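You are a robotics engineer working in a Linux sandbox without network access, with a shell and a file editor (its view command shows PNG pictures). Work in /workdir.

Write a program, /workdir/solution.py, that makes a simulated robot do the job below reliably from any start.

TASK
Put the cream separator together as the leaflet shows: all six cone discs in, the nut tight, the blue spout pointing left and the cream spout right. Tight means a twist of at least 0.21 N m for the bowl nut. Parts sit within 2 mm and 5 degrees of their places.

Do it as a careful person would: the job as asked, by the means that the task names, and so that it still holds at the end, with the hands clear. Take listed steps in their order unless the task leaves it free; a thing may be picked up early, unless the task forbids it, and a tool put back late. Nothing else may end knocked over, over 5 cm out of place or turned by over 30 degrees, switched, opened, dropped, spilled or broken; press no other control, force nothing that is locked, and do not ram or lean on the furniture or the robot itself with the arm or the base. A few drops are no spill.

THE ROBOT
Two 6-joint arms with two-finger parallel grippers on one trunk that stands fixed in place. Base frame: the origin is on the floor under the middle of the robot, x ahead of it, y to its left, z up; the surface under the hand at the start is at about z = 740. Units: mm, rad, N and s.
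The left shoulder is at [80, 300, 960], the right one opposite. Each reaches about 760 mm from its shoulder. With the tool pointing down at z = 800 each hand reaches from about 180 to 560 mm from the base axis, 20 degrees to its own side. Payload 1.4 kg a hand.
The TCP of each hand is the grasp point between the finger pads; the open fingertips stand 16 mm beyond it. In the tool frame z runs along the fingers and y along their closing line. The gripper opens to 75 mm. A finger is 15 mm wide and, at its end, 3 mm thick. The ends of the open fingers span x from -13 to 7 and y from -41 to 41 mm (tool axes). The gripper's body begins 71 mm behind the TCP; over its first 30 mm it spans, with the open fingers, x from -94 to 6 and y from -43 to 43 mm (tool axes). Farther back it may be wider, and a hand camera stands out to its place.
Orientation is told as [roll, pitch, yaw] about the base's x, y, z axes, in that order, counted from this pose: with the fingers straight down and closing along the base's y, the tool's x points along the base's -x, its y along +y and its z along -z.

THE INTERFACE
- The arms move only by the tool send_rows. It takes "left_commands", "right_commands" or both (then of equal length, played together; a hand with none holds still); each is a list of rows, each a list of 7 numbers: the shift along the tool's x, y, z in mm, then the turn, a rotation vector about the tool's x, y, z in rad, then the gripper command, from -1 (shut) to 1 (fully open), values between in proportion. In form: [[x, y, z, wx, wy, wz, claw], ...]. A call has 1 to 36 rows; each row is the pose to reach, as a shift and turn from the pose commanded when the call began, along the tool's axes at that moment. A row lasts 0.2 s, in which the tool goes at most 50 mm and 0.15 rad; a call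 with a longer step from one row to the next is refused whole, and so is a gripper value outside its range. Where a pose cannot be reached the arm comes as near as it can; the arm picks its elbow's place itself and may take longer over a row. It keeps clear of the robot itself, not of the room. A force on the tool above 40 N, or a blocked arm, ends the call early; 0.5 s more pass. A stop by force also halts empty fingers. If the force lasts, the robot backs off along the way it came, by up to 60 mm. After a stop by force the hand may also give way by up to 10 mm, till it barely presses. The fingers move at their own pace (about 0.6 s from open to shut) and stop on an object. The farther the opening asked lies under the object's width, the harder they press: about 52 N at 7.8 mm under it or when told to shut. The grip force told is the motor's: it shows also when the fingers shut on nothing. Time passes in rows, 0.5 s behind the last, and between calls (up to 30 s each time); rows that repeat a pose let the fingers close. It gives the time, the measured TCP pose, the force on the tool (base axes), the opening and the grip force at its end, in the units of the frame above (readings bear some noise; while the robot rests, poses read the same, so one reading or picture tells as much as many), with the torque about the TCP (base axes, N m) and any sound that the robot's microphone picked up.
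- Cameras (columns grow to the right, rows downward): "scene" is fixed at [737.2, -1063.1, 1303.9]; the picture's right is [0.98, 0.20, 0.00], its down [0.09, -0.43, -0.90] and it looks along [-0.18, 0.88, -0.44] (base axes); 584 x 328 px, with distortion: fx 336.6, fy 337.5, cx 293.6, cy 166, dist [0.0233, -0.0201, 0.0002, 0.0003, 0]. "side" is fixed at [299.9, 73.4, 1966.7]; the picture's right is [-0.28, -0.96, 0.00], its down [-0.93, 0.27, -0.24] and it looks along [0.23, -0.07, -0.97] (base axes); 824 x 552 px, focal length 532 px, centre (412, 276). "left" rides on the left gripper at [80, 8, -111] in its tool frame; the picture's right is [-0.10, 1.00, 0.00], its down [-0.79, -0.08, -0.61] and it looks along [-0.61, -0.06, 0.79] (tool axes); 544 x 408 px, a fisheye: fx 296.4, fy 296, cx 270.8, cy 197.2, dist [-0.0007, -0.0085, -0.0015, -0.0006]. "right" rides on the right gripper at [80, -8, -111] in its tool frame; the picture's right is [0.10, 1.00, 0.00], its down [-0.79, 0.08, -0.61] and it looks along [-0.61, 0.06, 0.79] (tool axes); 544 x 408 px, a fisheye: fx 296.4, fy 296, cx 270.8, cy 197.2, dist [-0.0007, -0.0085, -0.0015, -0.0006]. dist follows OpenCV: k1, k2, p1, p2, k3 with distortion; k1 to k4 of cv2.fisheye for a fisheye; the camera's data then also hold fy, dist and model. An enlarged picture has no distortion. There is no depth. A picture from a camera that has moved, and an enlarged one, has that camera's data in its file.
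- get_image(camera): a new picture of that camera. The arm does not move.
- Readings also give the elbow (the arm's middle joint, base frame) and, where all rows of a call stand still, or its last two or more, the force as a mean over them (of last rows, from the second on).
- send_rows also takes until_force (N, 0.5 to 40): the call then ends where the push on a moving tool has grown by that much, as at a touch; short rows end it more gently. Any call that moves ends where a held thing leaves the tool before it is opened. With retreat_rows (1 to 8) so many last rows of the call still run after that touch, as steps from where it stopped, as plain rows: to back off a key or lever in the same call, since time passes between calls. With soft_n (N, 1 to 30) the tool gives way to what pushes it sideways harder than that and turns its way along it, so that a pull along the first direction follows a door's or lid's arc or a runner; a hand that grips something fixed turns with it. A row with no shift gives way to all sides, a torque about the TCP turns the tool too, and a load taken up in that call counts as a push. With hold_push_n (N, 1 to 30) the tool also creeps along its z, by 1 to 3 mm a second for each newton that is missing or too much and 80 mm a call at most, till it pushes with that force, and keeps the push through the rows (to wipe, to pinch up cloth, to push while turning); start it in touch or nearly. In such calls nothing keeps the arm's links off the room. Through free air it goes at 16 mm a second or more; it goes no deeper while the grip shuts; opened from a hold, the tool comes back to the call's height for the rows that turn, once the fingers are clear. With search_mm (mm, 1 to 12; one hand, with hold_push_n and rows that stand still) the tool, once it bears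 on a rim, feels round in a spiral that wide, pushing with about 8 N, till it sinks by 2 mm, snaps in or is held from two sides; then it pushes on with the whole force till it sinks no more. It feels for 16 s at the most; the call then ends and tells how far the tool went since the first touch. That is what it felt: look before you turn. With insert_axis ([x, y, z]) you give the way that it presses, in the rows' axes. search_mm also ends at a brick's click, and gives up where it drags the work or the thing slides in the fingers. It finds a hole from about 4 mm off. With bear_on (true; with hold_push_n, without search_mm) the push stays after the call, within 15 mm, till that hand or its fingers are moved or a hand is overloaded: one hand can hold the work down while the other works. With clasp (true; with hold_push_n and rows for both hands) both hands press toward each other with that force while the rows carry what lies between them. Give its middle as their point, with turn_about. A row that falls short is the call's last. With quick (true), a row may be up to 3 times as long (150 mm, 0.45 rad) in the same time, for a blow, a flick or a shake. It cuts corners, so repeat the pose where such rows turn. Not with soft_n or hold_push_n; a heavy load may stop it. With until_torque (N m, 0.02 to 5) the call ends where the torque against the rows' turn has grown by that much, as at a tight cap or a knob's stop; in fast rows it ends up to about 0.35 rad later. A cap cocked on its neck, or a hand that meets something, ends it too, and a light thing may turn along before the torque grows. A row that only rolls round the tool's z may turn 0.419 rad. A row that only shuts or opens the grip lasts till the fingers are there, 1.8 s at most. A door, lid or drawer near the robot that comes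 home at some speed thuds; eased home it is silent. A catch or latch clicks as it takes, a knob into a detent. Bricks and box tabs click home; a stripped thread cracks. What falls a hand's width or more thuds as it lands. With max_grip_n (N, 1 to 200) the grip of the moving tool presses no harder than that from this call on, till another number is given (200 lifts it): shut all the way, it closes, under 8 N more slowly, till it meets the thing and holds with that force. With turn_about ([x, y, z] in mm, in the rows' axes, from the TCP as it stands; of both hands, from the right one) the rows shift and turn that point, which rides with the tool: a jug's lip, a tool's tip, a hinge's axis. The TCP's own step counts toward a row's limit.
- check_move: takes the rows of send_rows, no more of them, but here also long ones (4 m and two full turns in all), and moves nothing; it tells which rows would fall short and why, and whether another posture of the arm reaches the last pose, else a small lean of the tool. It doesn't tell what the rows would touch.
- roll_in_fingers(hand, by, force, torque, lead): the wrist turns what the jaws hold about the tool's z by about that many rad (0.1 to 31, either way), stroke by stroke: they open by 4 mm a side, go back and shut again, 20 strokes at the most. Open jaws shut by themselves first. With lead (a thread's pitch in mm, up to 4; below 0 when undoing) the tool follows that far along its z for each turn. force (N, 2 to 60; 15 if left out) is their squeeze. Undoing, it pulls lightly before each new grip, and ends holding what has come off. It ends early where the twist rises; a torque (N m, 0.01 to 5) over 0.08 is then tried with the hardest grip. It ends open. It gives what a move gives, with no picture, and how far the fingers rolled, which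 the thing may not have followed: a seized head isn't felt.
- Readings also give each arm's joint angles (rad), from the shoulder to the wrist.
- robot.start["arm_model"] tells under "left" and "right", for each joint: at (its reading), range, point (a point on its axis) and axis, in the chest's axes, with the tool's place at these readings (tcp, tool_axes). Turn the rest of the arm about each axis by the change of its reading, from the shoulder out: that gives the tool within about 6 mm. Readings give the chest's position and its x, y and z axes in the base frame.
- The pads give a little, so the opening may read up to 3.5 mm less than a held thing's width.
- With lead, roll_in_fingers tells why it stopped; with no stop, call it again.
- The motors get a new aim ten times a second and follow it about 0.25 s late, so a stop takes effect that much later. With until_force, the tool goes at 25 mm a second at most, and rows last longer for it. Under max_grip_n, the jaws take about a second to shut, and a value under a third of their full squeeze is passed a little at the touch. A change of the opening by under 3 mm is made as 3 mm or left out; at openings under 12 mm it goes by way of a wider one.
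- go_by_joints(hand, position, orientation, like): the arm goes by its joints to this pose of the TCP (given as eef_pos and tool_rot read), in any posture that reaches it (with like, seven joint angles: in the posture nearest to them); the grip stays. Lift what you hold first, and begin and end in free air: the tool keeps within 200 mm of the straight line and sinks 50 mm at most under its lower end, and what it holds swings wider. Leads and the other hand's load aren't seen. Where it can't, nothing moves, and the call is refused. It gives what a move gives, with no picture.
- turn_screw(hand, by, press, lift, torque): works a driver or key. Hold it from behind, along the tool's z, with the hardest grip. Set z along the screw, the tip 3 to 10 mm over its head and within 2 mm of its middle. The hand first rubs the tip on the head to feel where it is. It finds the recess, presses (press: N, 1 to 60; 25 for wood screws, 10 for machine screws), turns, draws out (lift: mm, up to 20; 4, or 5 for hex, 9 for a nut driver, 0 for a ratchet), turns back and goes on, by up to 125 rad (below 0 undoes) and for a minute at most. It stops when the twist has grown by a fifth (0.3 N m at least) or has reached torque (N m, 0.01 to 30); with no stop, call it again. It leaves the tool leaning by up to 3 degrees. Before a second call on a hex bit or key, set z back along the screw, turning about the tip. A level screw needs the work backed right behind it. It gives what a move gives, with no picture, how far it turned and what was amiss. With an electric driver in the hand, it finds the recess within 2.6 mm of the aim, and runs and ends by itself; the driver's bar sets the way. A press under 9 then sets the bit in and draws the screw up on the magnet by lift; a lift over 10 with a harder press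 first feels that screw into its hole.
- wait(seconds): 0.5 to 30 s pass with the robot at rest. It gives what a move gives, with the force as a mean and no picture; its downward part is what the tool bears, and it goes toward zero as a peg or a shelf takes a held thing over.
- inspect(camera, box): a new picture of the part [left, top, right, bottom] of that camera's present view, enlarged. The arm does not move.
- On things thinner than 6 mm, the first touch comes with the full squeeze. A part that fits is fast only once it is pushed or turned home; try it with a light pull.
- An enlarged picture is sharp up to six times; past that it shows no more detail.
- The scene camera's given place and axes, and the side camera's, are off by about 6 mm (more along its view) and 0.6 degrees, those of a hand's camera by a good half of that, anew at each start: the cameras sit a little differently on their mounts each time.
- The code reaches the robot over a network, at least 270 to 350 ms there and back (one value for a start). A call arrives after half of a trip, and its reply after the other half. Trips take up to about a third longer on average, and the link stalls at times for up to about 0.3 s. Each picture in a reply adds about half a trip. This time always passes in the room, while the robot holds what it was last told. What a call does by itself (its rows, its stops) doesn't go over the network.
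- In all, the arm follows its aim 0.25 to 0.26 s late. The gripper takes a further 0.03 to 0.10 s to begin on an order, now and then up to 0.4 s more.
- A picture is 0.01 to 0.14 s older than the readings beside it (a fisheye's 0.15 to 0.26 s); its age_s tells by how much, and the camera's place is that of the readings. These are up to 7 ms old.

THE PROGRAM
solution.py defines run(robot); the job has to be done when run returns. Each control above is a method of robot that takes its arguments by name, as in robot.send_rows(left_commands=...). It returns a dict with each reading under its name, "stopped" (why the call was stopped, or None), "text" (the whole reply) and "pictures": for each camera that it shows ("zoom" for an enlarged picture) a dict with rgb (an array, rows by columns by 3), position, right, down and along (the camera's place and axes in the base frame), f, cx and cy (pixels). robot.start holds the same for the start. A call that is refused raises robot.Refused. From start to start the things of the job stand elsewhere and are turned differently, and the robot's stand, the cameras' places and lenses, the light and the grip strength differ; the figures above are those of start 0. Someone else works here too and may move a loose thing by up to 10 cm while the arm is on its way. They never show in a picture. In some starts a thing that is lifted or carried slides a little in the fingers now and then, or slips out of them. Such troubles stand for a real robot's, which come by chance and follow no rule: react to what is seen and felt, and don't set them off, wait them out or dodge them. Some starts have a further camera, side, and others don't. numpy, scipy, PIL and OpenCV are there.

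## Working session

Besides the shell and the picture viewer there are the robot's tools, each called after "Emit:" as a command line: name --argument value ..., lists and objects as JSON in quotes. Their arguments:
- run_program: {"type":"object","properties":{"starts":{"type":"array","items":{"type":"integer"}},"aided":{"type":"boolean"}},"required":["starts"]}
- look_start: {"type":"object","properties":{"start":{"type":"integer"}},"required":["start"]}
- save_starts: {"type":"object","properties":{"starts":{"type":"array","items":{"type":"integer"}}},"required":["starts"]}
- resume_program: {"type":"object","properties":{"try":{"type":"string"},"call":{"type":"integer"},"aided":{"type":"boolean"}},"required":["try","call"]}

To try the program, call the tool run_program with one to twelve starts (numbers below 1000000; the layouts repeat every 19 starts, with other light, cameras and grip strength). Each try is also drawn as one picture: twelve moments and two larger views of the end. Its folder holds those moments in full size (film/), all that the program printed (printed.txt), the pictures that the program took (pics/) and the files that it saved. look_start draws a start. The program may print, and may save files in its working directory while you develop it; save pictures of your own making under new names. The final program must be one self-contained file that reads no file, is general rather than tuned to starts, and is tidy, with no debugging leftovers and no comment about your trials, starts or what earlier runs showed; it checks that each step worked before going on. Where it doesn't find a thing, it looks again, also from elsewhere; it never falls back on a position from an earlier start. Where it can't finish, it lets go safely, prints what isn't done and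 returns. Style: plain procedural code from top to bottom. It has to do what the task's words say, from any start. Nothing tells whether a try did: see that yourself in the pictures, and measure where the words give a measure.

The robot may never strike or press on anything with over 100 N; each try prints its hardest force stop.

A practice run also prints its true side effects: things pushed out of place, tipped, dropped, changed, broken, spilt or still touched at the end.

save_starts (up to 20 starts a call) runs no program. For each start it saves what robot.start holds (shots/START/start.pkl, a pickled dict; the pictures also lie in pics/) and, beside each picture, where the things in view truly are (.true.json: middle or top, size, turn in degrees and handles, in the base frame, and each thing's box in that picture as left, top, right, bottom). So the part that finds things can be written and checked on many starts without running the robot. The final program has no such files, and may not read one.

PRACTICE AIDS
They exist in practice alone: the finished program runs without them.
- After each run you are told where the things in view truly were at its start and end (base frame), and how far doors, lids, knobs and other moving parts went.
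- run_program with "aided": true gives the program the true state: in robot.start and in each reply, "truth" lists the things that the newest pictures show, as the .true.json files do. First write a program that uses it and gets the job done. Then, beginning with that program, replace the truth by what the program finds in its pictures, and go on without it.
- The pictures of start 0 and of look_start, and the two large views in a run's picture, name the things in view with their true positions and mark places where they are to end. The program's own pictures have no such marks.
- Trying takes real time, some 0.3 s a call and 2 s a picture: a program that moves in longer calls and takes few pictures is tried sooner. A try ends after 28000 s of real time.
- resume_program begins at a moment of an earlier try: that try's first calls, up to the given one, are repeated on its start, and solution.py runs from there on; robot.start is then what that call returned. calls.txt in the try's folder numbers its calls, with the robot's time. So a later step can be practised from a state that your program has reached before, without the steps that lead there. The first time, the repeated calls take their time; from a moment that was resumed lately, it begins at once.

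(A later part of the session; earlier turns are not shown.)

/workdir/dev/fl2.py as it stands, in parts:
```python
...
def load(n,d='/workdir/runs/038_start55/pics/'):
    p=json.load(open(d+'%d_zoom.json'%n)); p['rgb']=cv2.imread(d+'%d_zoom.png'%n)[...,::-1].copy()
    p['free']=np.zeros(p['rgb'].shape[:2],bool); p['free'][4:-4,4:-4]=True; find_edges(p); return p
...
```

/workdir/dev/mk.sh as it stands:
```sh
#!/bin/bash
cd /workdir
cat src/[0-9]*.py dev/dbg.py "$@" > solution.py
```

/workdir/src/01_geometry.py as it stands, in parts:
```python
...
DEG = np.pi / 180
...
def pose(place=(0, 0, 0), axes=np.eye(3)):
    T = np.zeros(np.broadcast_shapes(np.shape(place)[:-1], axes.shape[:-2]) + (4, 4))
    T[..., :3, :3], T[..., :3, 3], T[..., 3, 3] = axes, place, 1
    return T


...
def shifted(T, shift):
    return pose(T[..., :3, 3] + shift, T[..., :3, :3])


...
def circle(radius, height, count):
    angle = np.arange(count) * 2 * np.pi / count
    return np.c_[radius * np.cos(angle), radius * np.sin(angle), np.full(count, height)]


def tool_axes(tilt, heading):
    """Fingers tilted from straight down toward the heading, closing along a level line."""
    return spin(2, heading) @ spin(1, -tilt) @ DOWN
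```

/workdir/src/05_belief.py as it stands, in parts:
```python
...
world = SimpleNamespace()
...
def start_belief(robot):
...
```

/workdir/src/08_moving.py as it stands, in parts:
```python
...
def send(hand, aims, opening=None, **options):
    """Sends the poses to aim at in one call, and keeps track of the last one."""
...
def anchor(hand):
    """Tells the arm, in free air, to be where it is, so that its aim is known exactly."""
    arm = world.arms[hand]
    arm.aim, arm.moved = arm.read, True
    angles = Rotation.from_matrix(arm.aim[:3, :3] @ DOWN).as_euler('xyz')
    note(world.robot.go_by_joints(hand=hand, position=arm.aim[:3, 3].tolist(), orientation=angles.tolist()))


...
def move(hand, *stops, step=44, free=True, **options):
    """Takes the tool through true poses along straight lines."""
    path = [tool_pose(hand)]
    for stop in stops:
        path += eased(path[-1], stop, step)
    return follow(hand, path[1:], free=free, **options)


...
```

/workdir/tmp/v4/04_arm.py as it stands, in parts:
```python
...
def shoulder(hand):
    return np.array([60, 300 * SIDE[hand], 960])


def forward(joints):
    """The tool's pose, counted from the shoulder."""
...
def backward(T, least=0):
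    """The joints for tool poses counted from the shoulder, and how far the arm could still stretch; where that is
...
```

```bash
cd /workdir; awk '/CHECKPOINT float/{f=1} f' runs/046_start110/trace.txt | grep -v "see#" | cut -c1-200 | sed 's/  */ /g' | head -100; cat dev/dbg.py | head -80
```

```text
[779] CHECKPOINT float clock 1959
[779] > fit float
[779] > make_ready float
[779] PLAN float right tilt 47 head -10 cost 3.9 spot None slack 269
[779] < make_ready {hand=right grip=<[-5. 1. 29.] y170> cost=3.9 spot=None}
[779] > take right float <[-5. 1. 29.] y170>
[785] gripped r tcp [ 476.2 -412.1 768.6] open 10.6 F [-0.4 -0.2 2.1] M [1. 2. 2.]
[787] < take True
[787] > set_on right float
[787] route r [(525, -287, 928), (618, -89, 1052), (638, -55, 1009)] gap 9 (ends 38 9) reach 3.1
[794] lined float [ 0.2 2.4 238.9] axis [-3.8 -1.8]
[795] dip float [ -0. -0.1 202.9] axis [0.1 0.3]
[798] dip float [ -1.2 1.1 205.1] axis [-0.3 -0.4]
[799] dip float [ -0.1 1.1 202.6] axis [ 0. -0.2]
[800] dip float [ 0. -0.8 204.4] axis [-0. 0.1]
[801] dip float [ 0.9 -0.8 201.2] axis [ 0. -0.]
[802] dip float [ 0.3 0.1 204.5] axis [-0.2 -0.1]
[804] poised float [ 0.3 0.2 204.5] axis [-0.2 -0.1]
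[804] opening [0.9 0.9]
[805] sunk 7 float [ 0.4 0.6 198.9] axis [-0.3 -0.1]
[807] LETGO float [ 1. 0.4 199.5] axis [-0.4 -0.1]
[809] < set_on True
[815] PIN float [ 2. -0.1 0.6] [-0.3 -0. ] > [ 2.1 -0.2]
[815] SITS float 1.03 [ 2.1 -0.2 198.4] lean 0.2 yaw 33.8
[815] TRUTH necked disc [645. -50.] z877 t0 | hood [645. -50.] z852 t0 | milk spout [645.7 -50. ] z840 t0 y88.0 | cream spout [646.6 -50. ] z876 t0 y-91.0 | chamber [647. -50.] z912 t0 | float [647.
[815] STACK [-1.8 0.3] [1.2 0.7] [1.3 0.4] [ 2.1 -0.2]
[815] > make_ready float
[815] PLAN float right tilt 51 head 24 cost 11.1 spot <[ 560. -400. 740.] y0> slack 29
[815] > take right float <[-5. 1. 29.] y170>
[822] gripped r tcp [644.5 -51.1 968.2] open 11.0 F [3.2 1.6 1.9] M [-2. 6. 1.]
[824] < take True
[824] > set_down right float <[ 560. -400. 740.] y0>
[827] LETGO float [ -85.8 -349.8 1.2] axis [0.2 0.1]
[829] PLAN float right tilt 47 head -10 cost 3.9 spot None slack 189
[829] < make_ready {hand=right grip=<[-5. 1. 29.] y170> cost=3.9 spot=None}
[829] > take right float <[-5. 1. 29.] y170>
[835] gripped r tcp [ 556.5 -400.1 768.6] open 10.8 F [-0.6 -0.2 0.9] M [ 0. 2. -1.]
[837] < take True
[837] > set_on right float
[837] route r [(564, -207, 1011), (628, -68, 1039), (640, -54, 1008)] gap 9 (ends 38 9) reach 1.7
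[843] lined float [ 1.6 0.8 241.4] axis [-2.8 -1.2]
[844] dip float [ -0.9 0.6 203.8] axis [-0.1 -0.1]
[847] dip float [ 1.7 -1.2 202.7] axis [-0.3 0.2]
[848] dip float [ -0.1 -0. 203.1] axis [ 0. -0.2]
[851] dip float [ 0.6 -0.2 202.8] axis [ 0. -0.1]
[852] dip float [ 0.1 -1.3 200.4] axis [0. 0.1]
[853] dip float [ -0.9 -0.3 201.6] axis [0.1 0.1]
[854] dip float [ 0.3 0.1 202.7] axis [ 0.3 -0.1]
[857] dip float [ -0.3 -0.8 202.6] axis [ 0.1 -0. ]
[858] dip float [ 0.3 0.2 204.5] axis [-0.2 0. ]
[861] dip float [ -0.5 -0.5 201.2] axis [-0. 0.2]
[862] dip float [ 0.7 0.1 202.4] axis [-0. -0.2]
[865] dip float [ -0.1 1.1 202.9] axis [-0.1 -0. ]
[865] poised float [ -0.1 1.1 202.9] axis [-0.1 -0. ]
[865] opening [1.4 0.2]
[866] sunk 5 float [ 0.5 1.3 199.5] axis [-0.2 -0.1]
[867] sunk 2 float [ 1.6 1.6 199.6] axis [-0.6 -0.3]
[869] LETGO float [ 1.1 2.1 199.5] axis [-0.6 -0.3]
[871] < set_on True
[877] PIN float [1.4 1.5 0.6] [-0.2 -0.1] > [1.4 1.5]
[877] SITS float 1.05 [ 1.4 1.5 198.4] lean 0.1 yaw 33.9
[877] TRUTH necked disc [645. -50.] z877 t0 | hood [645. -50.] z852 t0 | milk spout [645.7 -50. ] z840 t0 y88.0 | cream spout [646.6 -50. ] z876 t0 y-91.0 | chamber [646. -50.] z912 t0 | float [647.
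[877] STACK [-1.8 0.2] [1.2 0.6] [0.5 0.2] [1.4 1.5]
[877] > make_ready float
[877] PLAN float right tilt 51 head 24 cost 10.7 spot <[ 480. -160. 740.] y30> slack 28
[877] > take right float <[-5. 1. 29.] y170>
[885] gripped r tcp [642.2 -48.4 968.7] open 10.8 F [-0.2 -1. 0.3] M [-2. 0. 3.]
[887] < take True
[887] > set_down right float <[ 480. -160. 740.] y30>
[889] LETGO float [-166.2 -111. -1.7] axis [0.4 0.2]
[891] PLAN float right tilt 47 head 20 cost 3.9 spot None slack 253
[891] < make_ready {hand=right grip=<[-5. 1. 29.] y170> cost=3.9 spot=None}
[891] > take right float <[-5. 1. 29.] y170>
[897] gripped r tcp [ 476.1 -164.3 766.4] open 10.8 F [0. 0.1 0.9] M [-2. 9. 0.]
[899] < take True
[899] > set_on right float
[899] route r [(578, -113, 1033), (628, -68, 1038), (640, -54, 1008)] gap 9 (ends 38 9) reach 2.6
[909] lined float [ 0.2 -0.2 239.1] axis [-2.6 -1.3]
[910] dip float [ 0.5 -0. 200.4] axis [0. 0.]
[913] dip float [ -0.5 -0.7 202.5] axis [ 0.2 -0. ]
[914] dip float [ 0.5 0.4 202.7] axis [ 0.1 -0. ]
[915] dip float [ -0.5 -0. 202.1] axis [ 0.1 -0.1]
[916] dip float [ -0.7 -1.1 202.8] axis [0.1 0.1]
[917] dip float [ -0. -0.4 202.4] axis [0.1 0.1]
[920] dip float [ 0.5 0.5 204.8] axis [-0.2 -0.2]
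[921] dip float [ 0.4 -0.3 203.1] axis [-0. -0.1]
[923] poised float [ 0.4 -0. 203.3] axis [-0. -0.1]
[923] opening [ 1.2 -0.4]
[924] sunk 6 float [ 0.9 0.9 199.1] axis [-0.3 -0.2]
[925] sunk 2 float [ 1.6 1.2 199.1] axis [-0.6 -0.3]
[927] LETGO float [ 1.7 0.9 199.2] axis [-0.6 -0.3]
[929] < set_on True
[935] PIN float [ 2.5 -0. 0.5] [-0.4 -0. ] > [ 2.6 -0. ]
[935] SITS float 1.30 [ 2.6 -0. 198.4] lean 0.3 yaw 33.4
[935] TRUTH necked disc [645. -50.] z877 t0 | hood [645. -50.] z852 t0 | milk spout [645.7 -50. ] z840 t0 y88.0 | cream spout [646.6 -50. ] z876 t0 y-91.0 | chamber [646. -50.] z912 t0 | float [647.
[935] STACK [-1.8 0.1] [1.3 0.5] [ 1.3 -0.9] [ 2.6 -0. ]
[935] > make_ready float
[935] PLAN float right tilt 51 head 23 cost 10.4 spot <[ 560. -400. 740.] y0> slack 28
[935] > take right float <[-5. 1. 29.] y170>
[944] gripped r tcp [642.6 -49.6 966.9] open 10.8 F [4.2 1.1 0.5] M [-1. 2. -1.]
# ---- development aids (never part of the final program)
import pickle, time, functools
NAME={'sealing ring':'ring','cone disc':'disc','bowl hood':'hood','bowl nut':'nut','float chamber':'chamber','milk can':'can'}
DBG=SimpleNamespace(n=0,save=True,quiet=False,moves=False,log=[],calls=0,last=None,lines=[],depth=0,echo=False,clock=0,truth=False)
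np.set_printoptions(suppress=True,precision=1,linewidth=170)
def say(*a):
    line=' '.join(str(x) for x in a); DBG.lines.append('[%d] '%DBG.calls+'  '*DBG.depth+line)
    if DBG.echo: print(DBG.lines[-1])
    else: open('trace.txt','a').write(DBG.lines[-1]+'\n')
def true_things(tr):
    out=[]
    for t in tr:
        k=NAME.get(t['name'],t['name'])
        if k not in SECTION: continue
        y=t['yaw']*DEG; c=np.array(t['centre'][:2])
        if k.endswith('spout'): c=c-37*np.array([np.cos(y),np.sin(y)])
        out.append([k,pose([*c,t['foot_top_z'][0]],spin(2,y)),t])
    return out
_match=match
def match(picture,expected,prior,edges_at):
    r=_match(picture,expected,prior,edges_at); DBG.match=(r[0],expected,edges_at); return r
_refine=refine
def refine(picture,T,expected,prior,edges_at):
    r=_refine(picture,T,expected,prior,edges_at); DBG.match=(r[0],expected,edges_at); return r
_observe=observe_solid
def observe_solid(picture,name,shape,need):
    fit=_observe(picture,name,shape,need); T,E,edges_at=DBG.match
    if DBG.quiet: return fit
    DBG.n+=1; W=eye_pose(picture)@T
    say('see#%d'%DBG.n,picture['hand'][0],'z' if picture.get('model') is None else 'w',name+'-tube'*(shape=='tube'),'fit %.2f'%fit,'OK' if fit>=need else 'NO','at',W[:3,3],'axis',W[:2,2]/DEG,*(['yaw %.1f'%(yaw_of(W)/DEG)] if 'spout' in name else []),'inno',difference(T,E)[:3])
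    if DBG.save:
        im=(255*(picture['rgb']/255.)**0.7).astype(np.uint8)
        for u in drawn(picture,T,edges_at(T,5))[0]: cv2.circle(im,(int(u[0]*8),int(u[1]*8)),6,(0,255,0) if fit>=need else (255,0,0),-1,cv2.LINE_AA,3)
        im=np.ascontiguousarray(im[::-1,::-1]); cv2.putText(im,'%d %s %.2f'%(DBG.n,name,fit),(4,16),0,0.55,(255,255,0),1)
        cv2.imwrite('see_%03d.jpg'%DBG.n,im[...,::-1],[1,80])
    return fit
def tell(hand,what=''):
    a=world.arms[hand]; T=tool_pose(hand)
    say(what,hand[0],'tcp',T[:3,3],'open %.1f'%a.opening,'F',a.force,'M',np.round(a.torque*100))
def truth_now(*kinds):
    r=world.robot.get_image(camera='side' if 'side' in world.robot.start['pictures'] else 'scene')
    for k,T,t in true_things(r.get('truth',[])):
        if k in kinds: say('TRUE',k,T[:3,3],'top',t['foot_top_z'][1],'tilt',t['tilt'],'yaw',t['yaw'])
def snap(tag,cam='scene',X=None,half=25):
    p=world.robot.start['pictures'][cam]; c=project(p,carry_points(inverse(camera_pose(p)),np.array(X,float)))
    im=world.robot.inspect(camera=cam,box=[int(c[0]-half),int(c[1]-half),int(c[0]+half),int(c[1]+half)])['pictures']['zoom']['rgb']
    cv2.imwrite('snap_%s.jpg'%tag,(255*(im/255.)**0.7).astype(np.uint8)[...,::-1])
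def checkpoint(tag):
    d={k:v for k,v in vars(world).items() if k!='robot'}; d['_start']=world.robot.start; d['_calls']=DBG.calls
    d['_start']={k:v for k,v in d['_start'].items() if k!='pictures'}|{'pictures':{c:{k:v for k,v in p.items() if k!='rgb'} for c,p in d['_start']['pictures'].items()}}
    pickle.dump(d,open('world_%03d.pkl'%DBG.calls,'wb')); say('CHECKPOINT',tag)
class Counted:
    def __init__(s,robot,start=None): s.r=robot; s.start=start or robot.start; s.Refused=robot.Refused
    def __getattr__(s,k):
        f=getattr(s.r,k)
        def g(**kw):
            DBG.calls+=1; r=f(**kw); DBG.last=r; DBG.clock=r.get('clock',DBG.clock)
            if r.get('truth'): DBG.truth=r['truth']
            if r.get('stopped'): say('STOPPED',r['stopped'])
            if r.get('sound'): say('SOUND',r['sound'])
            if k=='wait': say('wait')
            return r
        return g
def restore(robot,path):
    d=pickle.load(open(path,'rb')); DBG.calls=d.pop('_calls'); st=d.pop('_start'); vars(world).update(d); world.robot=Counted(robot,st)
    if 'left_eef_pos' in robot.start: note(robot.start)
def short(x):
    if isinstance(x,SimpleNamespace): return '{'+' '.join('%s=%s'%(k,'%.0f'%(v/DEG) if k in('tilt','heading','slant') else short(v)) for k,v in vars(x).items())+'}'
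    if isinstance(x,np.ndarray): return '<%s y%.0f>'%(x[:3,3].round(),yaw_of(x)/DEG) if x.shape==(4,4) else str(x) if x.size<8 else '..'
    if isinstance(x,(float,np.floating)): return '%.1f'%x
    if isinstance(x,(list,tuple)): return '('+','.join(short(v) for v in x[:4])+')'
    if isinstance(x,dict): return '..'
    return getattr(x,'__name__',None) or str(x)
def traced(name,quiet=False,after=None,before=None):
    if name not in globals(): return
    f=globals()[name]
    def g(*a,**k):
        if before: before(*a,**k)
        say('>',name,*map(short,a)); DBG.depth+=1; q=DBG.quiet; DBG.quiet=q or quiet
        try: r=f(*a,**k)
```

```bash
cd /workdir; awk '/CHECKPOINT float/{f=1} f' runs/046_start110/trace.txt | grep -v "see#" | sed 's/TRUTH.*milk spout/TRUTH milk/; s/  */ /g; s/ t0//g' | cut -c1-200 | sed -n '101,190p' | grep -E "gripped|lined|dip|poised|sunk|LETGO|TRUTH|PLAN" | cut -c1-150
```

```text
[949] LETGO float [ -83.7 -349.5 0.7] axis [-0.2 0.1]
[951] PLAN float right tilt 47 head -10 cost 3.9 spot None slack 187
[958] gripped r tcp [ 558.1 -399.2 768.8] open 10.8 F [-0.6 0. 0.1] M [-5. 0. 4.]
[967] lined float [ 1. -0.9 238.7] axis [-3.3 -1.9]
[968] dip float [ -0.9 -0.9 202.2] axis [ 0.3 -0. ]
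[971] dip float [ 0.4 0.5 201.5] axis [-0.1 -0.2]
[972] dip float [ 0.6 -0. 204.2] axis [-0.4 0.1]
[973] dip float [ 0.3 0.6 201.7] axis [0.1 0.1]
[974] dip float [ -0.7 -0.2 203.3] axis [-0.1 -0. ]
[975] dip float [ 0.3 -0.2 201.6] axis [0.1 0.1]
[977] poised float [ -0.5 0. 201.7] axis [0.1 0.1]
[978] sunk 4 float [ -0.9 -0.1 199.3] axis [-0.1 0. ]
[979] sunk 2 float [ 0.1 0.3 199. ] axis [-0.3 -0.1]
[981] LETGO float [ 0.5 1.1 199.3] axis [-0.3 -0.1]
[989] TRUTH milk [645.7 -50. ] z840 y88.0 | cream spout [646.6 -50. ] z876 y-91.0 | chamber [648. -50.] z912 | float [650. -47.] z938 | nut [645. -50.
[989] PLAN float right tilt 51 head 31 cost 10.0 spot <[ 560. -400. 740.] y0> slack 24
[997] gripped r tcp [646.1 -47.8 970.3] open 10.6 F [ 0. -1.3 -0.2] M [-2. -1. 1.]
[1002] LETGO float [ -84.6 -350.3 0.7] axis [-0.1 -0. ]
[1004] PLAN float right tilt 47 head -10 cost 3.9 spot None slack 187
[1012] gripped r tcp [ 557.4 -400. 769.8] open 10.6 F [-0.6 -0.4 0.3] M [ 6. -1. 3.]
[1018] lined float [ 1.6 0.3 239.2] axis [-3.6 -1.7]
[1019] dip float [ -1. 0.4 201.9] axis [0.2 0.1]
[1022] dip float [ 1.2 0.6 206.1] axis [-1.3 -0.8]
[1023] dip float [ 0.6 -0.1 201.1] axis [-0.8 -0.4]
[1024] dip float [ 0.4 -0.2 203.2] axis [-1. -0.5]
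[1027] dip float [ 0.7 1.8 206. ] axis [-0.3 -0.6]
[1028] dip float [ 1. 1.1 204.2] axis [-0.3 -0.2]
[1029] dip float [ 1.2 -0. 203.4] axis [-0.3 -0.1]
[1030] dip float [ 0.7 0.8 204.2] axis [-0.2 -0.2]
[1031] dip float [ 1. 0.6 205.1] axis [-0.5 -0.1]
[1032] dip float [ 0.6 0.3 201.5] axis [0.2 0. ]
[1035] dip float [ -0.4 3. 204.5] axis [-0.1 -0.4]
[1036] dip float [ -0.7 2.7 203.4] axis [-0.2 -0.2]
[1036] poised float [ -0.7 2.7 203.4] axis [-0.2 -0.2]
[1037] sunk 6 float [ -0.7 2.6 199.8] axis [-0.2 -0.3]
[1038] sunk 2 float [ -0.5 2.6 198.1] axis [-0.2 -0.3]
[1040] LETGO float [ -0.5 2.1 198.1] axis [-0.3 -0.2]
[1048] TRUTH milk [644.7 -52. ] z840 y88.0 | cream spout [644.3 -52. ] z876 y-92.0 | chamber [644. -53.] z912 | float [643. -56.] z938 | nut [645. -50
[1048] PLAN float right tilt 51 head 24 cost 11.5 spot <[ 560. -400. 740.] y0> slack 33
[1057] gripped r tcp [639.9 -56.1 966.5] open 10.8 F [3.4 0.9 0.8] M [ 5. -1. -1.]
[1062] LETGO float [ -85. -349.8 0.5] axis [-0.1 0.2]
[1064] PLAN float right tilt 47 head -10 cost 3.9 spot None slack 188
[1070] gripped r tcp [ 556.3 -399.6 767.9] open 10.8 F [0.2 0.5 0.8] M [ 1. 9. -1.]
[1079] lined float [ -0.4 -3.6 238.7] axis [-2.9 -2.4]
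[1080] dip float [ -0.2 -2.6 201.5] axis [-0.5 -0.5]
[1083] dip float [ 1.4 0.1 206.6] axis [-1.4 -1. ]
[1084] dip float [ 1.1 0.4 205.2] axis [-1.6 -0.8]
[1085] dip float [ 1.4 0. 202.7] axis [-1.2 -0.6]
[1086] dip float [ 0.8 -0. 204.9] axis [-1.3 -0.6]
[1087] dip float [ 1.1 -0.3 204. ] axis [-1. -0.5]
[1088] dip float [ 0.8 0.6 205.2] axis [-1. -0.6]
[1089] dip float [ 1.2 -0.4 200.6] axis [-1.1 -0.6]
[1090] dip float [ 0.8 -0. 204.7] axis [-1. -0.7]
[1091] dip float [ 0.7 0.3 204.1] axis [-1. -0.7]
[1092] dip float [ 0.7 -0.3 204.5] axis [-1.3 -0.8]
```

```bash
cd /workdir; awk '/CHECKPOINT float/{f=1} f' runs/046_start94/trace.txt | sed 's/TRUTH.*milk spout/TRUTH milk/; s/  */ /g; s/ t0//g' | grep -E "gripped|lined|dip|poised|sunk|LETGO|TRUTH|PLAN|see#.*(float|chamber)" | cut -c1-130 | sed -n '14,62p'
```

```text
[623] see#478 r z float fit 0.00 NO at [597.5 -97.9 943.4] axis [-0.1 -0.1] inno [0. 0. 0.]
[623] see#479 r z float fit 0.00 NO at [597.5 -97.9 943.4] axis [-0.1 -0.1] inno [0. 0. 0.]
[623] see#480 r z chamber fit 0.86 OK at [596.7 -99.5 913. ] axis [-0.3 -0.1] inno [1.6 0.8 1.3]
[624] see#482 l z chamber fit 0.81 OK at [ 596.9 -100.4 913. ] axis [-0.1 0. ] inno [-0.3 -0.3 0.8]
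[624] see#483 l z float fit 0.17 NO at [591.3 -87.8 945.3] axis [ 0.1 -0.6] inno [ 6. 3.6 -11.4]
[624] see#484 l z float fit 0.46 OK at [593.6 -82.3 942.5] axis [-1.7 -0.6] inno [ 11.5 0.5 -13.4]
[625] dip float [ 1.4 0.8 204.9] axis [-0.3 0. ]
[626] dip float [ 1.2 0.2 205.5] axis [-0.4 -0.1]
[627] dip float [ 1.1 0.2 203.4] axis [-0.4 -0.1]
[628] dip float [ 0.5 0.5 204.3] axis [-0.3 -0.1]
[629] dip float [ 0.8 -0.1 202.5] axis [-0. 0.]
[630] dip float [ -0.1 1. 204.3] axis [-0. 0.]
[631] dip float [ 0.2 0. 202.7] axis [-0.1 0. ]
[632] see#485 r z float fit 0.44 OK at [600.4 -99.2 943.5] axis [1.5 1. ] inno [-2.3 -0.6 2.6]
[632] see#486 r z float fit 0.76 OK at [609.6 -94.6 943.1] axis [2.3 0.9] inno [-1.6 1.2 12.7]
[632] see#487 r z chamber fit 0.86 OK at [596.2 -99.7 913.3] axis [-0.2 -0.1] inno [ 0.3 0.6 -0.3]
[633] see#489 l z chamber fit 0.69 OK at [595.3 -98.3 913.3] axis [-0.3 -0.1] inno [ 0.3 0.3 -1.7]
[633] see#490 l z float fit 0.13 NO at [601.8 -91.4 945.3] axis [2.2 1.4] inno [ 6.3 -1.6 -3.5]
[633] see#491 l z float fit 0.20 NO at [592.1 -68.6 950.8] axis [ 7.1 -2.2] inno [ 18.8 5.6 -24.5]
[634] dip float [ 1.8 0.3 205.3] axis [-0.3 0. ]
[635] dip float [ 1.4 0. 206.2] axis [-0.6 -0.2]
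[636] dip float [ 1.5 0. 202.7] axis [-0.3 -0.2]
[637] dip float [ 0.9 1.8 206.3] axis [-0.3 -0.1]
[637] poised float [ 0.9 1.8 206.3] axis [-0.3 -0.1]
[638] sunk 9 float [ 1.4 1.8 199.2] axis [-0.5 -0.2]
[639] sunk 2 float [ 1.7 1.8 198.8] axis [-0.8 -0.2]
[640] see#492 r z float fit 0.00 NO at [598.6 -97.4 940.3] axis [-1. -0.3] inno [0. 0. 0.]
[640] see#493 r z float fit 0.00 NO at [598.6 -97.4 940.3] axis [-1. -0.3] inno [0. 0. 0.]
[640] see#494 r z chamber fit 0.86 OK at [595.4 -99.7 913.5] axis [-0.3 -0. ] inno [ 1.2 -0.5 -2.1]
[641] see#496 l z chamber fit 0.78 OK at [ 593.8 -100.8 913. ] axis [-0.1 -0. ] inno [-2.5 0.2 -0.9]
[641] see#497 l z float fit 0.00 NO at [598.8 -98.4 940.4] axis [-1. -0.3] inno [0. 0. 0.]
[641] see#498 l z float fit 0.00 NO at [598.8 -98.4 940.4] axis [-1. -0.3] inno [0. 0. 0.]
[641] LETGO float [ 1.9 1.2 199.5] axis [-0.8 -0.3]
[645] see#499 r z float fit 0.83 OK at [597.2 -98.6 936.8] axis [0.1 0. ] inno [ 1.3 -3.3 0.3]
[645] see#500 r z chamber fit 0.96 OK at [ 593.8 -100.5 913.7] axis [-0.2 -0.1] inno [-0.3 1.7 0.6]
[646] see#502 l z chamber fit 0.78 OK at [591.8 -99.4 913.5] axis [ 0.1 -0.1] inno [-0.9 0.7 -2.4]
[646] see#503 l z float fit 0.00 NO at [ 590.7 -101.4 938.8] axis [-0.1 0. ] inno [0. 0. 0.]
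[649] see#504 l z chamber fit 0.88 OK at [ 592.5 -100.7 913.3] axis [-0.2 0. ] inno [-0.2 -1.3 -1.2]
[649] see#505 l z float fit 0.77 OK at [ 594.3 -105.9 936. ] axis [0.1 0.2] inno [-1.3 -0.9 5.9]
[649] TRUTH milk [ 593.4 -101. ] z840 y89.0 | cream spout [ 593.7 -100. ] z876 y-88.0 | chamber [ 593. -101.] z912 | float [ 589. 
[649] PLAN float right tilt 42 head 19 cost 3.3 spot None slack 59
[652] see#506 r w float fit 0.79 OK at [592.7 -99. 936.6] axis [0. 0.2] inno [ 2.2 -1.7 4.7]
[654] see#507 r z float fit 0.65 OK at [593. -98.8 938.2] axis [-0. 0.1] inno [ 0.1 -0. 3.9]
[658] gripped r tcp [ 586.4 -101.2 967.9] open 10.5 F [3.5 1.3 0.3] M [1. 4. 3.]
[660] see#508 r z float fit 0.58 OK at [592.4 -99.4 983.9] axis [0.5 0.4] inno [ 0.1 -0.2 1.6]
[660] see#509 r z float fit 0.58 NO at [592.4 -99.4 983.9] axis [0.5 0.4] inno [ 0.1 -0.2 1.6]
[662] see#510 r z float fit 0.74 OK at [596.4 -99.2 980.2] axis [-0.3 -0.1] inno [ 0.2 -0.3 1.2]
[662] see#511 r z chamber fit 0.93 OK at [ 593. -100.6 912.7] axis [-0.2 0. ] inno [1.5 0.4 1.7]
[663] see#513 l z chamber fit 0.79 OK at [591.7 -98.6 913.7] axis [-0.3 -0.4] inno [ 3.3 2.2 -3.6]
```

```bash
cd /workdir; for s in 100 94 108; do awk '/CHECKPOINT can/{f=1} f' runs/046_start$s/trace.txt | sed 's/TRUTH.*milk spout/TRUTH milk/; s/  */ /g; s/ t0//g; s/ z[0-9]*//g; s/| nut.*//' | grep -E "gripped|poised|sunk|LETGO|TRUTH" | cut -c1-150; echo; done; ls runs/046_start100 | grep see | tail -3
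```

```text
[758] gripped r tcp [ 669.3 -526.8 824. ] open 4.4 F [-1.4 1.1 0.4] M [-2. -6. -2.]
[781] poised can [ -1.3 0. 232.4] axis [ 0.1 -0. ]
[782] sunk 13 can [ -2.3 0.3 219.9] axis [ 0.1 -0.1]
[784] LETGO can [ -2.1 -0.3 220.2] axis [0.1 0. ]
[789] TRUTH milk [593.4 -1. ] y89.0 | cream spout [593.7 -1. ] y-88.0 | chamber [594. -1.] | float [597. 0.] | can [594. -1.] 
[797] gripped r tcp [ 538.9 68. 1038.4] open 6.0 F [0.2 1. 1.7] M [-10. 9. -9.]
[806] poised can [ -1. -0.2 230.6] axis [-0.1 0.1]
[807] sunk 11 can [ 0.9 0.3 225.1] axis [-0.6 -0.3]
[808] sunk 2 can [ 1.5 1. 223.9] axis [-0.8 -0.4]
[811] sunk -8 can [ -0.4 0.8 225. ] axis [-0.8 -0.1]
[824] poised can [ 1.2 1. 232.7] axis [ 0.2 -0.1]
[825] sunk 13 can [ 1.3 1.6 219.5] axis [-0.1 -0.2]
[827] LETGO can [ 1.3 1.1 219.9] axis [-0.3 -0. ]
[832] TRUTH milk [596.4 0. ] y89.0 | cream spout [597.4 -0. ] y-89.0 | chamber [598. 1.] | float [601. 2.] | can [598. 1.] 

[684] gripped r tcp [ 671.9 -552.6 825.5] open 4.4 F [-0.5 0.3 1.9] M [3. 4. 1.]
[694] poised can [ -2.2 -0.6 232.2] axis [-0. -0.]
[695] sunk 13 can [ -2.1 -0.3 220. ] axis [-0.2 -0.1]
[697] LETGO can [ -2.6 -0. 220.1] axis [-0.1 -0. ]
[702] TRUTH milk [ 593.4 -101. ] y89.0 | cream spout [ 593.7 -100. ] y-88.0 | chamber [ 594. -100.] | float [597. -99.] | can [ 594. -100.] 
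[708] gripped r tcp [ 547.2 -29.4 1040.1] open 5.1 F [2.5 1.1 1.1] M [-4. 11. 0.]
[724] poised can [ -1.6 -0.6 228.4] axis [0. 0.]
[725] sunk 9 can [ -0.5 -0.9 223.6] axis [-0.5 -0.2]
[726] sunk 2 can [ -0.8 -1.4 222.4] axis [-0.4 -0.2]
[728] LETGO can [ -1.4 -0.9 222.2] axis [-0.3 -0.1]
[733] TRUTH milk [ 595.4 -100. ] y89.0 | cream spout [ 595.7 -100. ] y-88.0 | chamber [ 596. -100.] | float [599. -99.] | can [ 596. -100.] 

[847] gripped r tcp [ 757.6 -331.9 819.6] open 6.5 F [-2.4 0.2 2.7] M [-8. 30. -9.]
[862] poised can [ -1.2 0.4 229.8] axis [0.3 0.2]
[863] sunk 10 can [ 1.1 3. 227. ] axis [-0.6 -0.5]
[864] sunk 2 can [ 1.3 3.1 226.9] axis [-0.9 -0.6]
[867] sunk -8 can [ -1.6 1.5 231.3] axis [-0.1 -0.4]
[881] poised can [ -1. 0.1 228. ] axis [ 0.3 -0. ]
[882] sunk 9 can [ -1.8 0.2 221.5] axis [ 0. -0.1]
[883] sunk 2 can [ -1.6 0.4 220. ] axis [ 0. -0.2]
[885] LETGO can [ -2. 0.8 220.3] axis [ 0. -0.3]
[890] TRUTH milk [644.1 51.1] y87.0 | cream spout [644. 51.] y-90.0 | chamber [643. 51.] | float [642. 50.] | can [643. 51.] 
[900] gripped l tcp [ 666.5 131. 1038.4] open 8.0 F [1.8 0.9 0.8] M [ 0. 4. -10.]
[924] poised can [ -1.3 0. 232.7] axis [-0. 0.1]
[925] sunk 13 can [ -0.5 -0.5 224.4] axis [-0.6 0.2]
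[926] sunk 2 can [ 0.3 -1. 224.1] axis [-0.9 0.4]
[929] sunk -8 can [ -1.4 -0.1 228.1] axis [-0.5 0.2]
[944] poised can [ 0.1 0.1 233.1] axis [-0.1 0.1]
[945] sunk 14 can [ 0.1 -0.3 220.8] axis [-0.2 0.1]
[947] LETGO can [ 0.8 0.7 220.4] axis [-0.2 0. ]
[952] TRUTH milk [645.1 50.1] y87.0 | cream spout [644.6 50. ] y-91.0 | chamber [646. 50.] | float [645. 49.] | can [646. 50.] 
[960] gripped l tcp [ 674.9 131.4 1038.5] open 6.0 F [-0.1 0.5 1.3] M [ 5. 18. -10.]
[978] poised can [ 2.3 1.6 232.1] axis [-0.2 -0.1]
[979] sunk 13 can [ 1.9 1.9 220.1] axis [-0.2 -0.1]
[981] LETGO can [ 1.9 2. 220.3] axis [-0.1 -0.1]
[986] TRUTH milk [645.1 50.1] y87.0 | cream spout [645.6 51. ] y-91.0 | chamber [646. 51.] | float [646. 51.] | can [646. 51.] 
[993] gripped l tcp [ 673.9 130.7 1037.8] open 6.0 F [-1.8 0.6 1.6] M [ -7. 40. -26.]
[1016] poised can [ 2.4 1.4 231.9] axis [-0.1 0. ]
[1017] sunk 12 can [ 3.4 0.3 226.2] axis [-0.7 0.3]
[1018] sunk 2 can [ 4.2 -0.2 225.5] axis [-1. 0.4]
[1021] sunk -8 can [ 1.7 0.5 225.6] axis [-0.3 0.4]
[1029] poised can [ 3.2 0.5 227.5] axis [ 0.4 -0.1]
[1030] sunk 8 can [ 5.4 -0.2 225. ] axis [-0.3 0.2]
[1031] sunk 2 can [ 5.7 -0.2 224.4] axis [-0.4 0.3]
[1034] sunk -8 can [ 3.2 0.9 224.9] axis [0. 0.1]
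[1042] poised can [ 4.5 0.7 231.5] axis [-0.4 -0. ]
[1043] sunk 12 can [ 4.3 0.5 225.2] axis [-0.7 0.1]
[1044] sunk 2 can [ 4.3 -0.2 225. ] axis [-0.9 0.2]
[1047] LETGO can [ 0.8 1.8 221. ] axis [ 0.8 -0.2]
[1052] TRUTH milk [645.7 50. ] y88.0 | cream spout [646.6 50. ] y-91.0 | chamber [646. 51.] | float [645. 51.] | can [646. 51.] 

see_686.jpg
see_687.jpg
see_688.jpg
```

```bash
cd /workdir; for s in 100 94; do awk '/CHECKPOINT can/{f=1} f' runs/046_start$s/trace.txt | sed 's/  */ /g' | awk '/> set_on/{g=1} g{print} /LETGO/{exit}' | grep -E "route|lined|dip|poised|sunk|see#.*(can|chamber)" | sed 's/see#[0-9]* //; s/ inno.*//' | cut -c1-120; echo; done
```

```text
[763] r z can fit 0.72 OK at [593.5 -1.1 983.8] axis [-0.8 -0.2]
[763] r z chamber fit 0.90 OK at [591.2 0.5 912.7] axis [-0.5 0.1]
[764] l z chamber fit 0.83 OK at [590.9 0.8 912.6] axis [-0.4 -0. ]
[764] l z can fit 0.81 OK at [592.3 -0.7 982. ] axis [-0.4 -0. ]
[768] lined can [ -1.1 -1.5 246.1] axis [-0.2 -0. ]
[769] dip can [ -2. -0.9 229.9] axis [-0.2 0. ]
[770] r z can fit 0.72 OK at [590.9 1.1 971.8] axis [-0.5 0. ]
[770] r z chamber fit 0.84 OK at [591. 0.3 912.7] axis [-0.5 0.1]
[771] l z chamber fit 0.88 OK at [591.5 0.2 912.4] axis [-0.4 0.1]
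[771] l z can fit 0.79 OK at [589.4 2. 970. ] axis [-0.3 0.1]
[772] dip can [ -1.7 -1.2 231.7] axis [0.3 0.1]
[773] dip can [ -0.7 -0.5 232.2] axis [0.1 0. ]
[774] dip can [ -0.7 -0.1 231.7] axis [-0.1 -0.2]
[775] dip can [ -1.4 -0.7 233. ] axis [-0. -0.1]
[776] r z can fit 0.72 OK at [591.6 1.4 975.2] axis [-0.3 -0.2]
[776] r z chamber fit 0.84 OK at [590.9 0.2 912.8] axis [-0.4 0.1]
[777] l z chamber fit 0.87 OK at [591.5 0.1 912.3] axis [-0.4 0.1]
[777] l z can fit 0.79 OK at [590.1 3.2 973.5] axis [-0.3 -0.1]
[778] dip can [ -0.2 -0.4 230.3] axis [-0.1 0.2]
[779] dip can [ -0.7 -0.4 232.3] axis [ 0.1 -0. ]
[780] r z can fit 0.71 OK at [592.6 0.7 974.5] axis [-0.2 -0.2]
[780] r z chamber fit 0.85 OK at [591. 0.3 912.7] axis [-0.4 0. ]
[781] l z chamber fit 0.87 OK at [591.8 -0.4 912.1] axis [-0.5 0.1]
[781] l z can fit 0.80 OK at [590.6 2.6 972.8] axis [-0.1 0. ]
[781] poised can [ -1.3 0. 232.4] axis [ 0.1 -0. ]
[782] sunk 13 can [ -2.3 0.3 219.9] axis [ 0.1 -0.1]
[783] r z can fit 0.75 OK at [591.5 0.9 961.9] axis [-0.1 -0.2]
[783] r z chamber fit 0.84 OK at [591.3 0.5 912.6] axis [-0.4 0. ]
[784] l z chamber fit 0.88 OK at [591.4 0.7 912.5] axis [-0.4 0.1]
[784] l z can fit 0.89 OK at [589.5 2.8 960.8] axis [-0.2 0.1]

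[689] r z can fit 0.79 OK at [596.6 -99.8 984.4] axis [-0.1 0.2]
[689] r z chamber fit 0.92 OK at [ 593.7 -101.1 913. ] axis [-0.3 0.2]
[690] l z chamber fit 0.82 OK at [592.8 -99.1 913.6] axis [-0.3 -0.3]
[690] l z can fit 0.83 OK at [ 596.1 -102.5 982.8] axis [-0.2 0.2]
[691] lined can [ -2.3 -2.2 245.2] axis [-0.1 0.1]
[692] dip can [ -2.6 -1.6 232.4] axis [-0. -0.]
[693] r z can fit 0.79 OK at [594.2 -98.1 974.9] axis [-0.1 -0.1]
[693] r z chamber fit 0.89 OK at [ 593.8 -100.8 913.1] axis [-0.3 0.1]
[694] l z chamber fit 0.79 OK at [593.1 -98.9 913.5] axis [-0.3 -0.1]
[694] l z can fit 0.85 OK at [594.1 -99.5 973.3] axis [-0.3 -0.2]
[694] poised can [ -2.2 -0.6 232.2] axis [-0. -0.]
[695] sunk 13 can [ -2.1 -0.3 220. ] axis [-0.2 -0.1]
[696] r z can fit 0.81 OK at [594.3 -97.9 962.6] axis [-0.2 -0. ]
[696] r z chamber fit 0.91 OK at [ 594.1 -100.2 913. ] axis [-0.3 0.1]
[697] l z chamber fit 0.89 OK at [ 595.1 -100.3 913.1] axis [-0.5 -0. ]
[697] l z can fit 0.91 OK at [593.5 -98.6 961.3] axis [-0.5 -0.1]
```

```bash
cd /workdir; ls runs/046_start100/pics | tail -4; ls runs/046_start100 | grep -v "^see\|^world"; grep -n "" runs/046_start100/trace.txt | awk '/LETGO float/{n++} n>=2' | sed 's/  */ /g' | head -32 | sed 's/^[0-9]*://; s/see#[0-9]* //; s/ inno.*//; s/TRUTH.*milk spout/TRUTH milk/' | cut -c1-140
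```

```text
895_zoom.json
895_zoom.png
896_zoom.json
896_zoom.png
calls.txt
film
film.png
pics
printed.txt
solution.py
trace.txt
[741] LETGO float [ 1. -0.3 199.2] axis [-0.2 0.2]
[743] < set_on True
[745] l z float fit 0.82 OK at [597.1 0. 935.6] axis [-0.2 0.4]
[745] l z chamber fit 0.92 OK at [591.1 0.5 912.3] axis [-0.4 0.1]
[746] r z base fit 0.69 OK at [596.1 4.6 738.2] axis [-0.4 0.3]
[746] r z chamber fit 0.84 OK at [591.1 0.2 912.6] axis [-0.4 -0. ]
[746] r z float fit 0.00 NO at [594.9 1.1 938.2] axis [-0.2 0.2]
[749] r z chamber fit 0.90 OK at [591.6 0.9 912.2] axis [-0.3 0.1]
[749] r z float fit 0.81 OK at [596.5 3.4 936.5] axis [-0.4 -0. ]
[749] PIN float [1.1 0.5 0.4] [-0. 0.1] > [1.2 0.5]
[749] SITS float 0.65 [ 1.2 0.5 198.3] lean 0.1 yaw 67.6
[749] TRUTH milk [593.4 -1. ] z840 t0 y89.0 | cream spout [593.7 -1. ] z876 t0 y-88.0 | chamber [594. -1.] z912 t0 | float [597. 0.] z938 t0
[749] STACK [ 1.4 -1. ] [ 0.9 -0.2] [-1.7 -0.5] [1.2 0.5]
[749] < fit True
[749] CHECKPOINT can clock 1936
[749] > fit can
[749] > make_ready can
[749] PLAN can right tilt 60 head -26 cost 0.5 spot None slack 86
[749] < make_ready {hand=right grip=<[-43. -73. 79.] y138> cost=0.5 spot=None}
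[749] > take right can <[-43. -73. 79.] y138>
[751] r w can fit 0.73 OK at [ 711.6 -454. 744.2] axis [-0.7 -0.1]
[753] r z can fit 0.87 OK at [ 711. -454.2 744.8] axis [-0.8 0.2]
[758] gripped r tcp [ 669.3 -526.8 824. ] open 4.4 F [-1.4 1.1 0.4] M [-2. -6. -2.]
[760] r z can fit 0.79 OK at [ 715. -455.2 787.5] axis [-0.8 0.2]
[760] < take True
[760] > set_on right can
[763] r z can fit 0.72 OK at [593.5 -1.1 983.8] axis [-0.8 -0.2]
[763] r z chamber fit 0.90 OK at [591.2 0.5 912.7] axis [-0.5 0.1]
[764] l z base fit 0.75 OK at [594.7 0. 739.5] axis [-0.3 -0.3]
[764] l z chamber fit 0.83 OK at [590.9 0.8 912.6] axis [-0.4 -0. ]
[764] l z can fit 0.81 OK at [592.3 -0.7 982. ] axis [-0.4 -0. ]
[768] lined can [ -1.1 -1.5 246.1] axis [-0.2 -0. ]
```

```bash
cd /workdir; cat > dev/y1.py <<'E'
def run(robot):
    start_belief(robot); hand='right'; arm=world.arms[hand]; anchor(hand)
    move(hand,pose([560,-170,1060],tool_axes(60*DEG,15*DEG)))
    q0=backward(shifted(arm.aim,-shoulder(hand)))[0]; rows=[]
    for d in list(np.arange(0,0.9,0.04))+list(np.arange(0.9,-0.9,-0.04))+list(np.arange(-0.9,0.9,0.04)):
        T=shifted(forward(q0+d*DEG),shoulder(hand)); r=send(hand,[T]*2)
        rows.append(np.r_[d,(arm.joints-q0)/DEG,(np.array(r['right_joint angles'])[:7])/DEG])
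    np.save('ramp.npy',rows)
E
dev/mk.sh dev/y1.py
```

```text
(no output)
```

Emit:
run_program --starts '[0]'

```text
start 0: the program ran to its end; ended at 147 s after 115 calls; force stops 0; side effects: none; picture: runs/047_start0/film.png
truly, at the start (base frame, mm): sealing ring middle [395.0, 323.0, 762.0], turned -91.0 degrees; cone disc middle [394.0, 235.0, 769.0], turned -91.0 degrees; cone disc middle [393.0, 147.0, 769.0], turned -91.0 degrees; cone disc middle [392.0, 59.0, 769.0], turned -91.0 degrees; cone disc middle [485.0, 322.0, 769.0], turned -91.0 degrees; cone disc middle [484.0, 234.0, 769.0], turned -91.0 degrees; cone disc middle [483.0, 146.0, 769.0], turned -91.0 degrees; necked disc middle [482.0, 58.0, 778.0], turned -91.0 degrees; bowl hood middle [479.0, -68.0, 773.0], turned -83.0 degrees; milk spout middle [646.0, 53.0, 770.0], turned 117.0 degrees; cream spout middle [436.0, -312.0, 761.0], turned -96.0 degrees; float chamber middle [648.0, -283.0, 768.0], turned 103.0 degrees; float middle [526.0, -559.0, 752.0], turned -35.0 degrees; milk can middle [707.0, -496.0, 783.0], turned -154.0 degrees; bowl nut middle [395.0, -79.0, 746.0], turned -22.0 degrees; peg board middle [439.0, 191.0, 760.0], turned -91.0 degrees
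truly, at the end (base frame, mm): sealing ring middle [395.0, 323.0, 762.0], turned -91.0 degrees; cone disc middle [394.0, 235.0, 769.0], turned -91.0 degrees; cone disc middle [393.0, 147.0, 769.0], turned -91.0 degrees; cone disc middle [392.0, 59.0, 769.0], turned -91.0 degrees; cone disc middle [485.0, 322.0, 769.0], turned -91.0 degrees; cone disc middle [484.0, 234.0, 769.0], turned -91.0 degrees; cone disc middle [483.0, 146.0, 769.0], turned -91.0 degrees; necked disc middle [482.0, 58.0, 778.0], turned -91.0 degrees; bowl hood middle [479.0, -68.0, 773.0], turned -83.0 degrees; milk spout middle [646.0, 53.0, 770.0], turned 117.0 degrees; cream spout middle [436.0, -312.0, 761.0], turned -96.0 degrees; float chamber middle [648.0, -283.0, 768.0], turned 103.0 degrees; float middle [526.0, -559.0, 752.0], turned -35.0 degrees; milk can middle [707.0, -496.0, 783.0], turned -154.0 degrees; bowl nut middle [395.0, -79.0, 746.0], turned -22.0 degrees; peg board middle [439.0, 191.0, 760.0], turned -91.0 degrees
```

```bash
cd /workdir; python -c "import matplotlib; print(matplotlib.__version__)"; cat > dev/plot.py <<'E'
import numpy as np, cv2
def plot(panels,path='/workdir/tmp/a.png',size=(330,260),cols=3):
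    ims=[]
    for title,series in panels:
        w,h=size; im=np.full((h,w,3),255,np.uint8); A=np.vstack([np.c_[x,y] for x,y in series]); lo,hi=A.min(0),A.max(0); hi=np.maximum(hi,lo+1e-6)
        f=lambda p:np.round((np.array([25,h-15])+(p-lo)/(hi-lo)*[w-35,-(h-35)])*8).astype(np.int32)
        for k,(x,y) in enumerate(series):
            c=[(200,0,0),(0,0,220),(0,150,0),(0,0,0)][k%4]; P=f(np.c_[x,y]); cv2.polylines(im,[P],False,c,1,cv2.LINE_AA,3)
            for p in P: cv2.circle(im,tuple(map(int,p)),12,c,-1,cv2.LINE_AA,3)
        cv2.putText(im,'%s x %.2f..%.2f y %.2f..%.2f'%(title,lo[0],hi[0],lo[1],hi[1]),(4,13),0,0.42,(0,0,0),1,cv2.LINE_AA); ims.append(im)
    while len(ims)%cols: ims.append(ims[0]*0+255)
    cv2.imwrite(path,np.vstack([np.hstack(ims[i:i+cols]) for i in range(0,len(ims),cols)]))
E
cd dev; python -c "
from plot import *
R=np.load('../runs/047_start0/ramp.npy'); plot([('j%d'%j,[(R[:,0],R[:,1+j])]) for j in range(6)])"
```

```text
Traceback (most recent call last):
  File "<string>", line 1, in <module>
    import matplotlib; print(matplotlib.__version__)
    ^^^^^^^^^^^^^^^^^
ModuleNotFoundError: No module named 'matplotlib'
```

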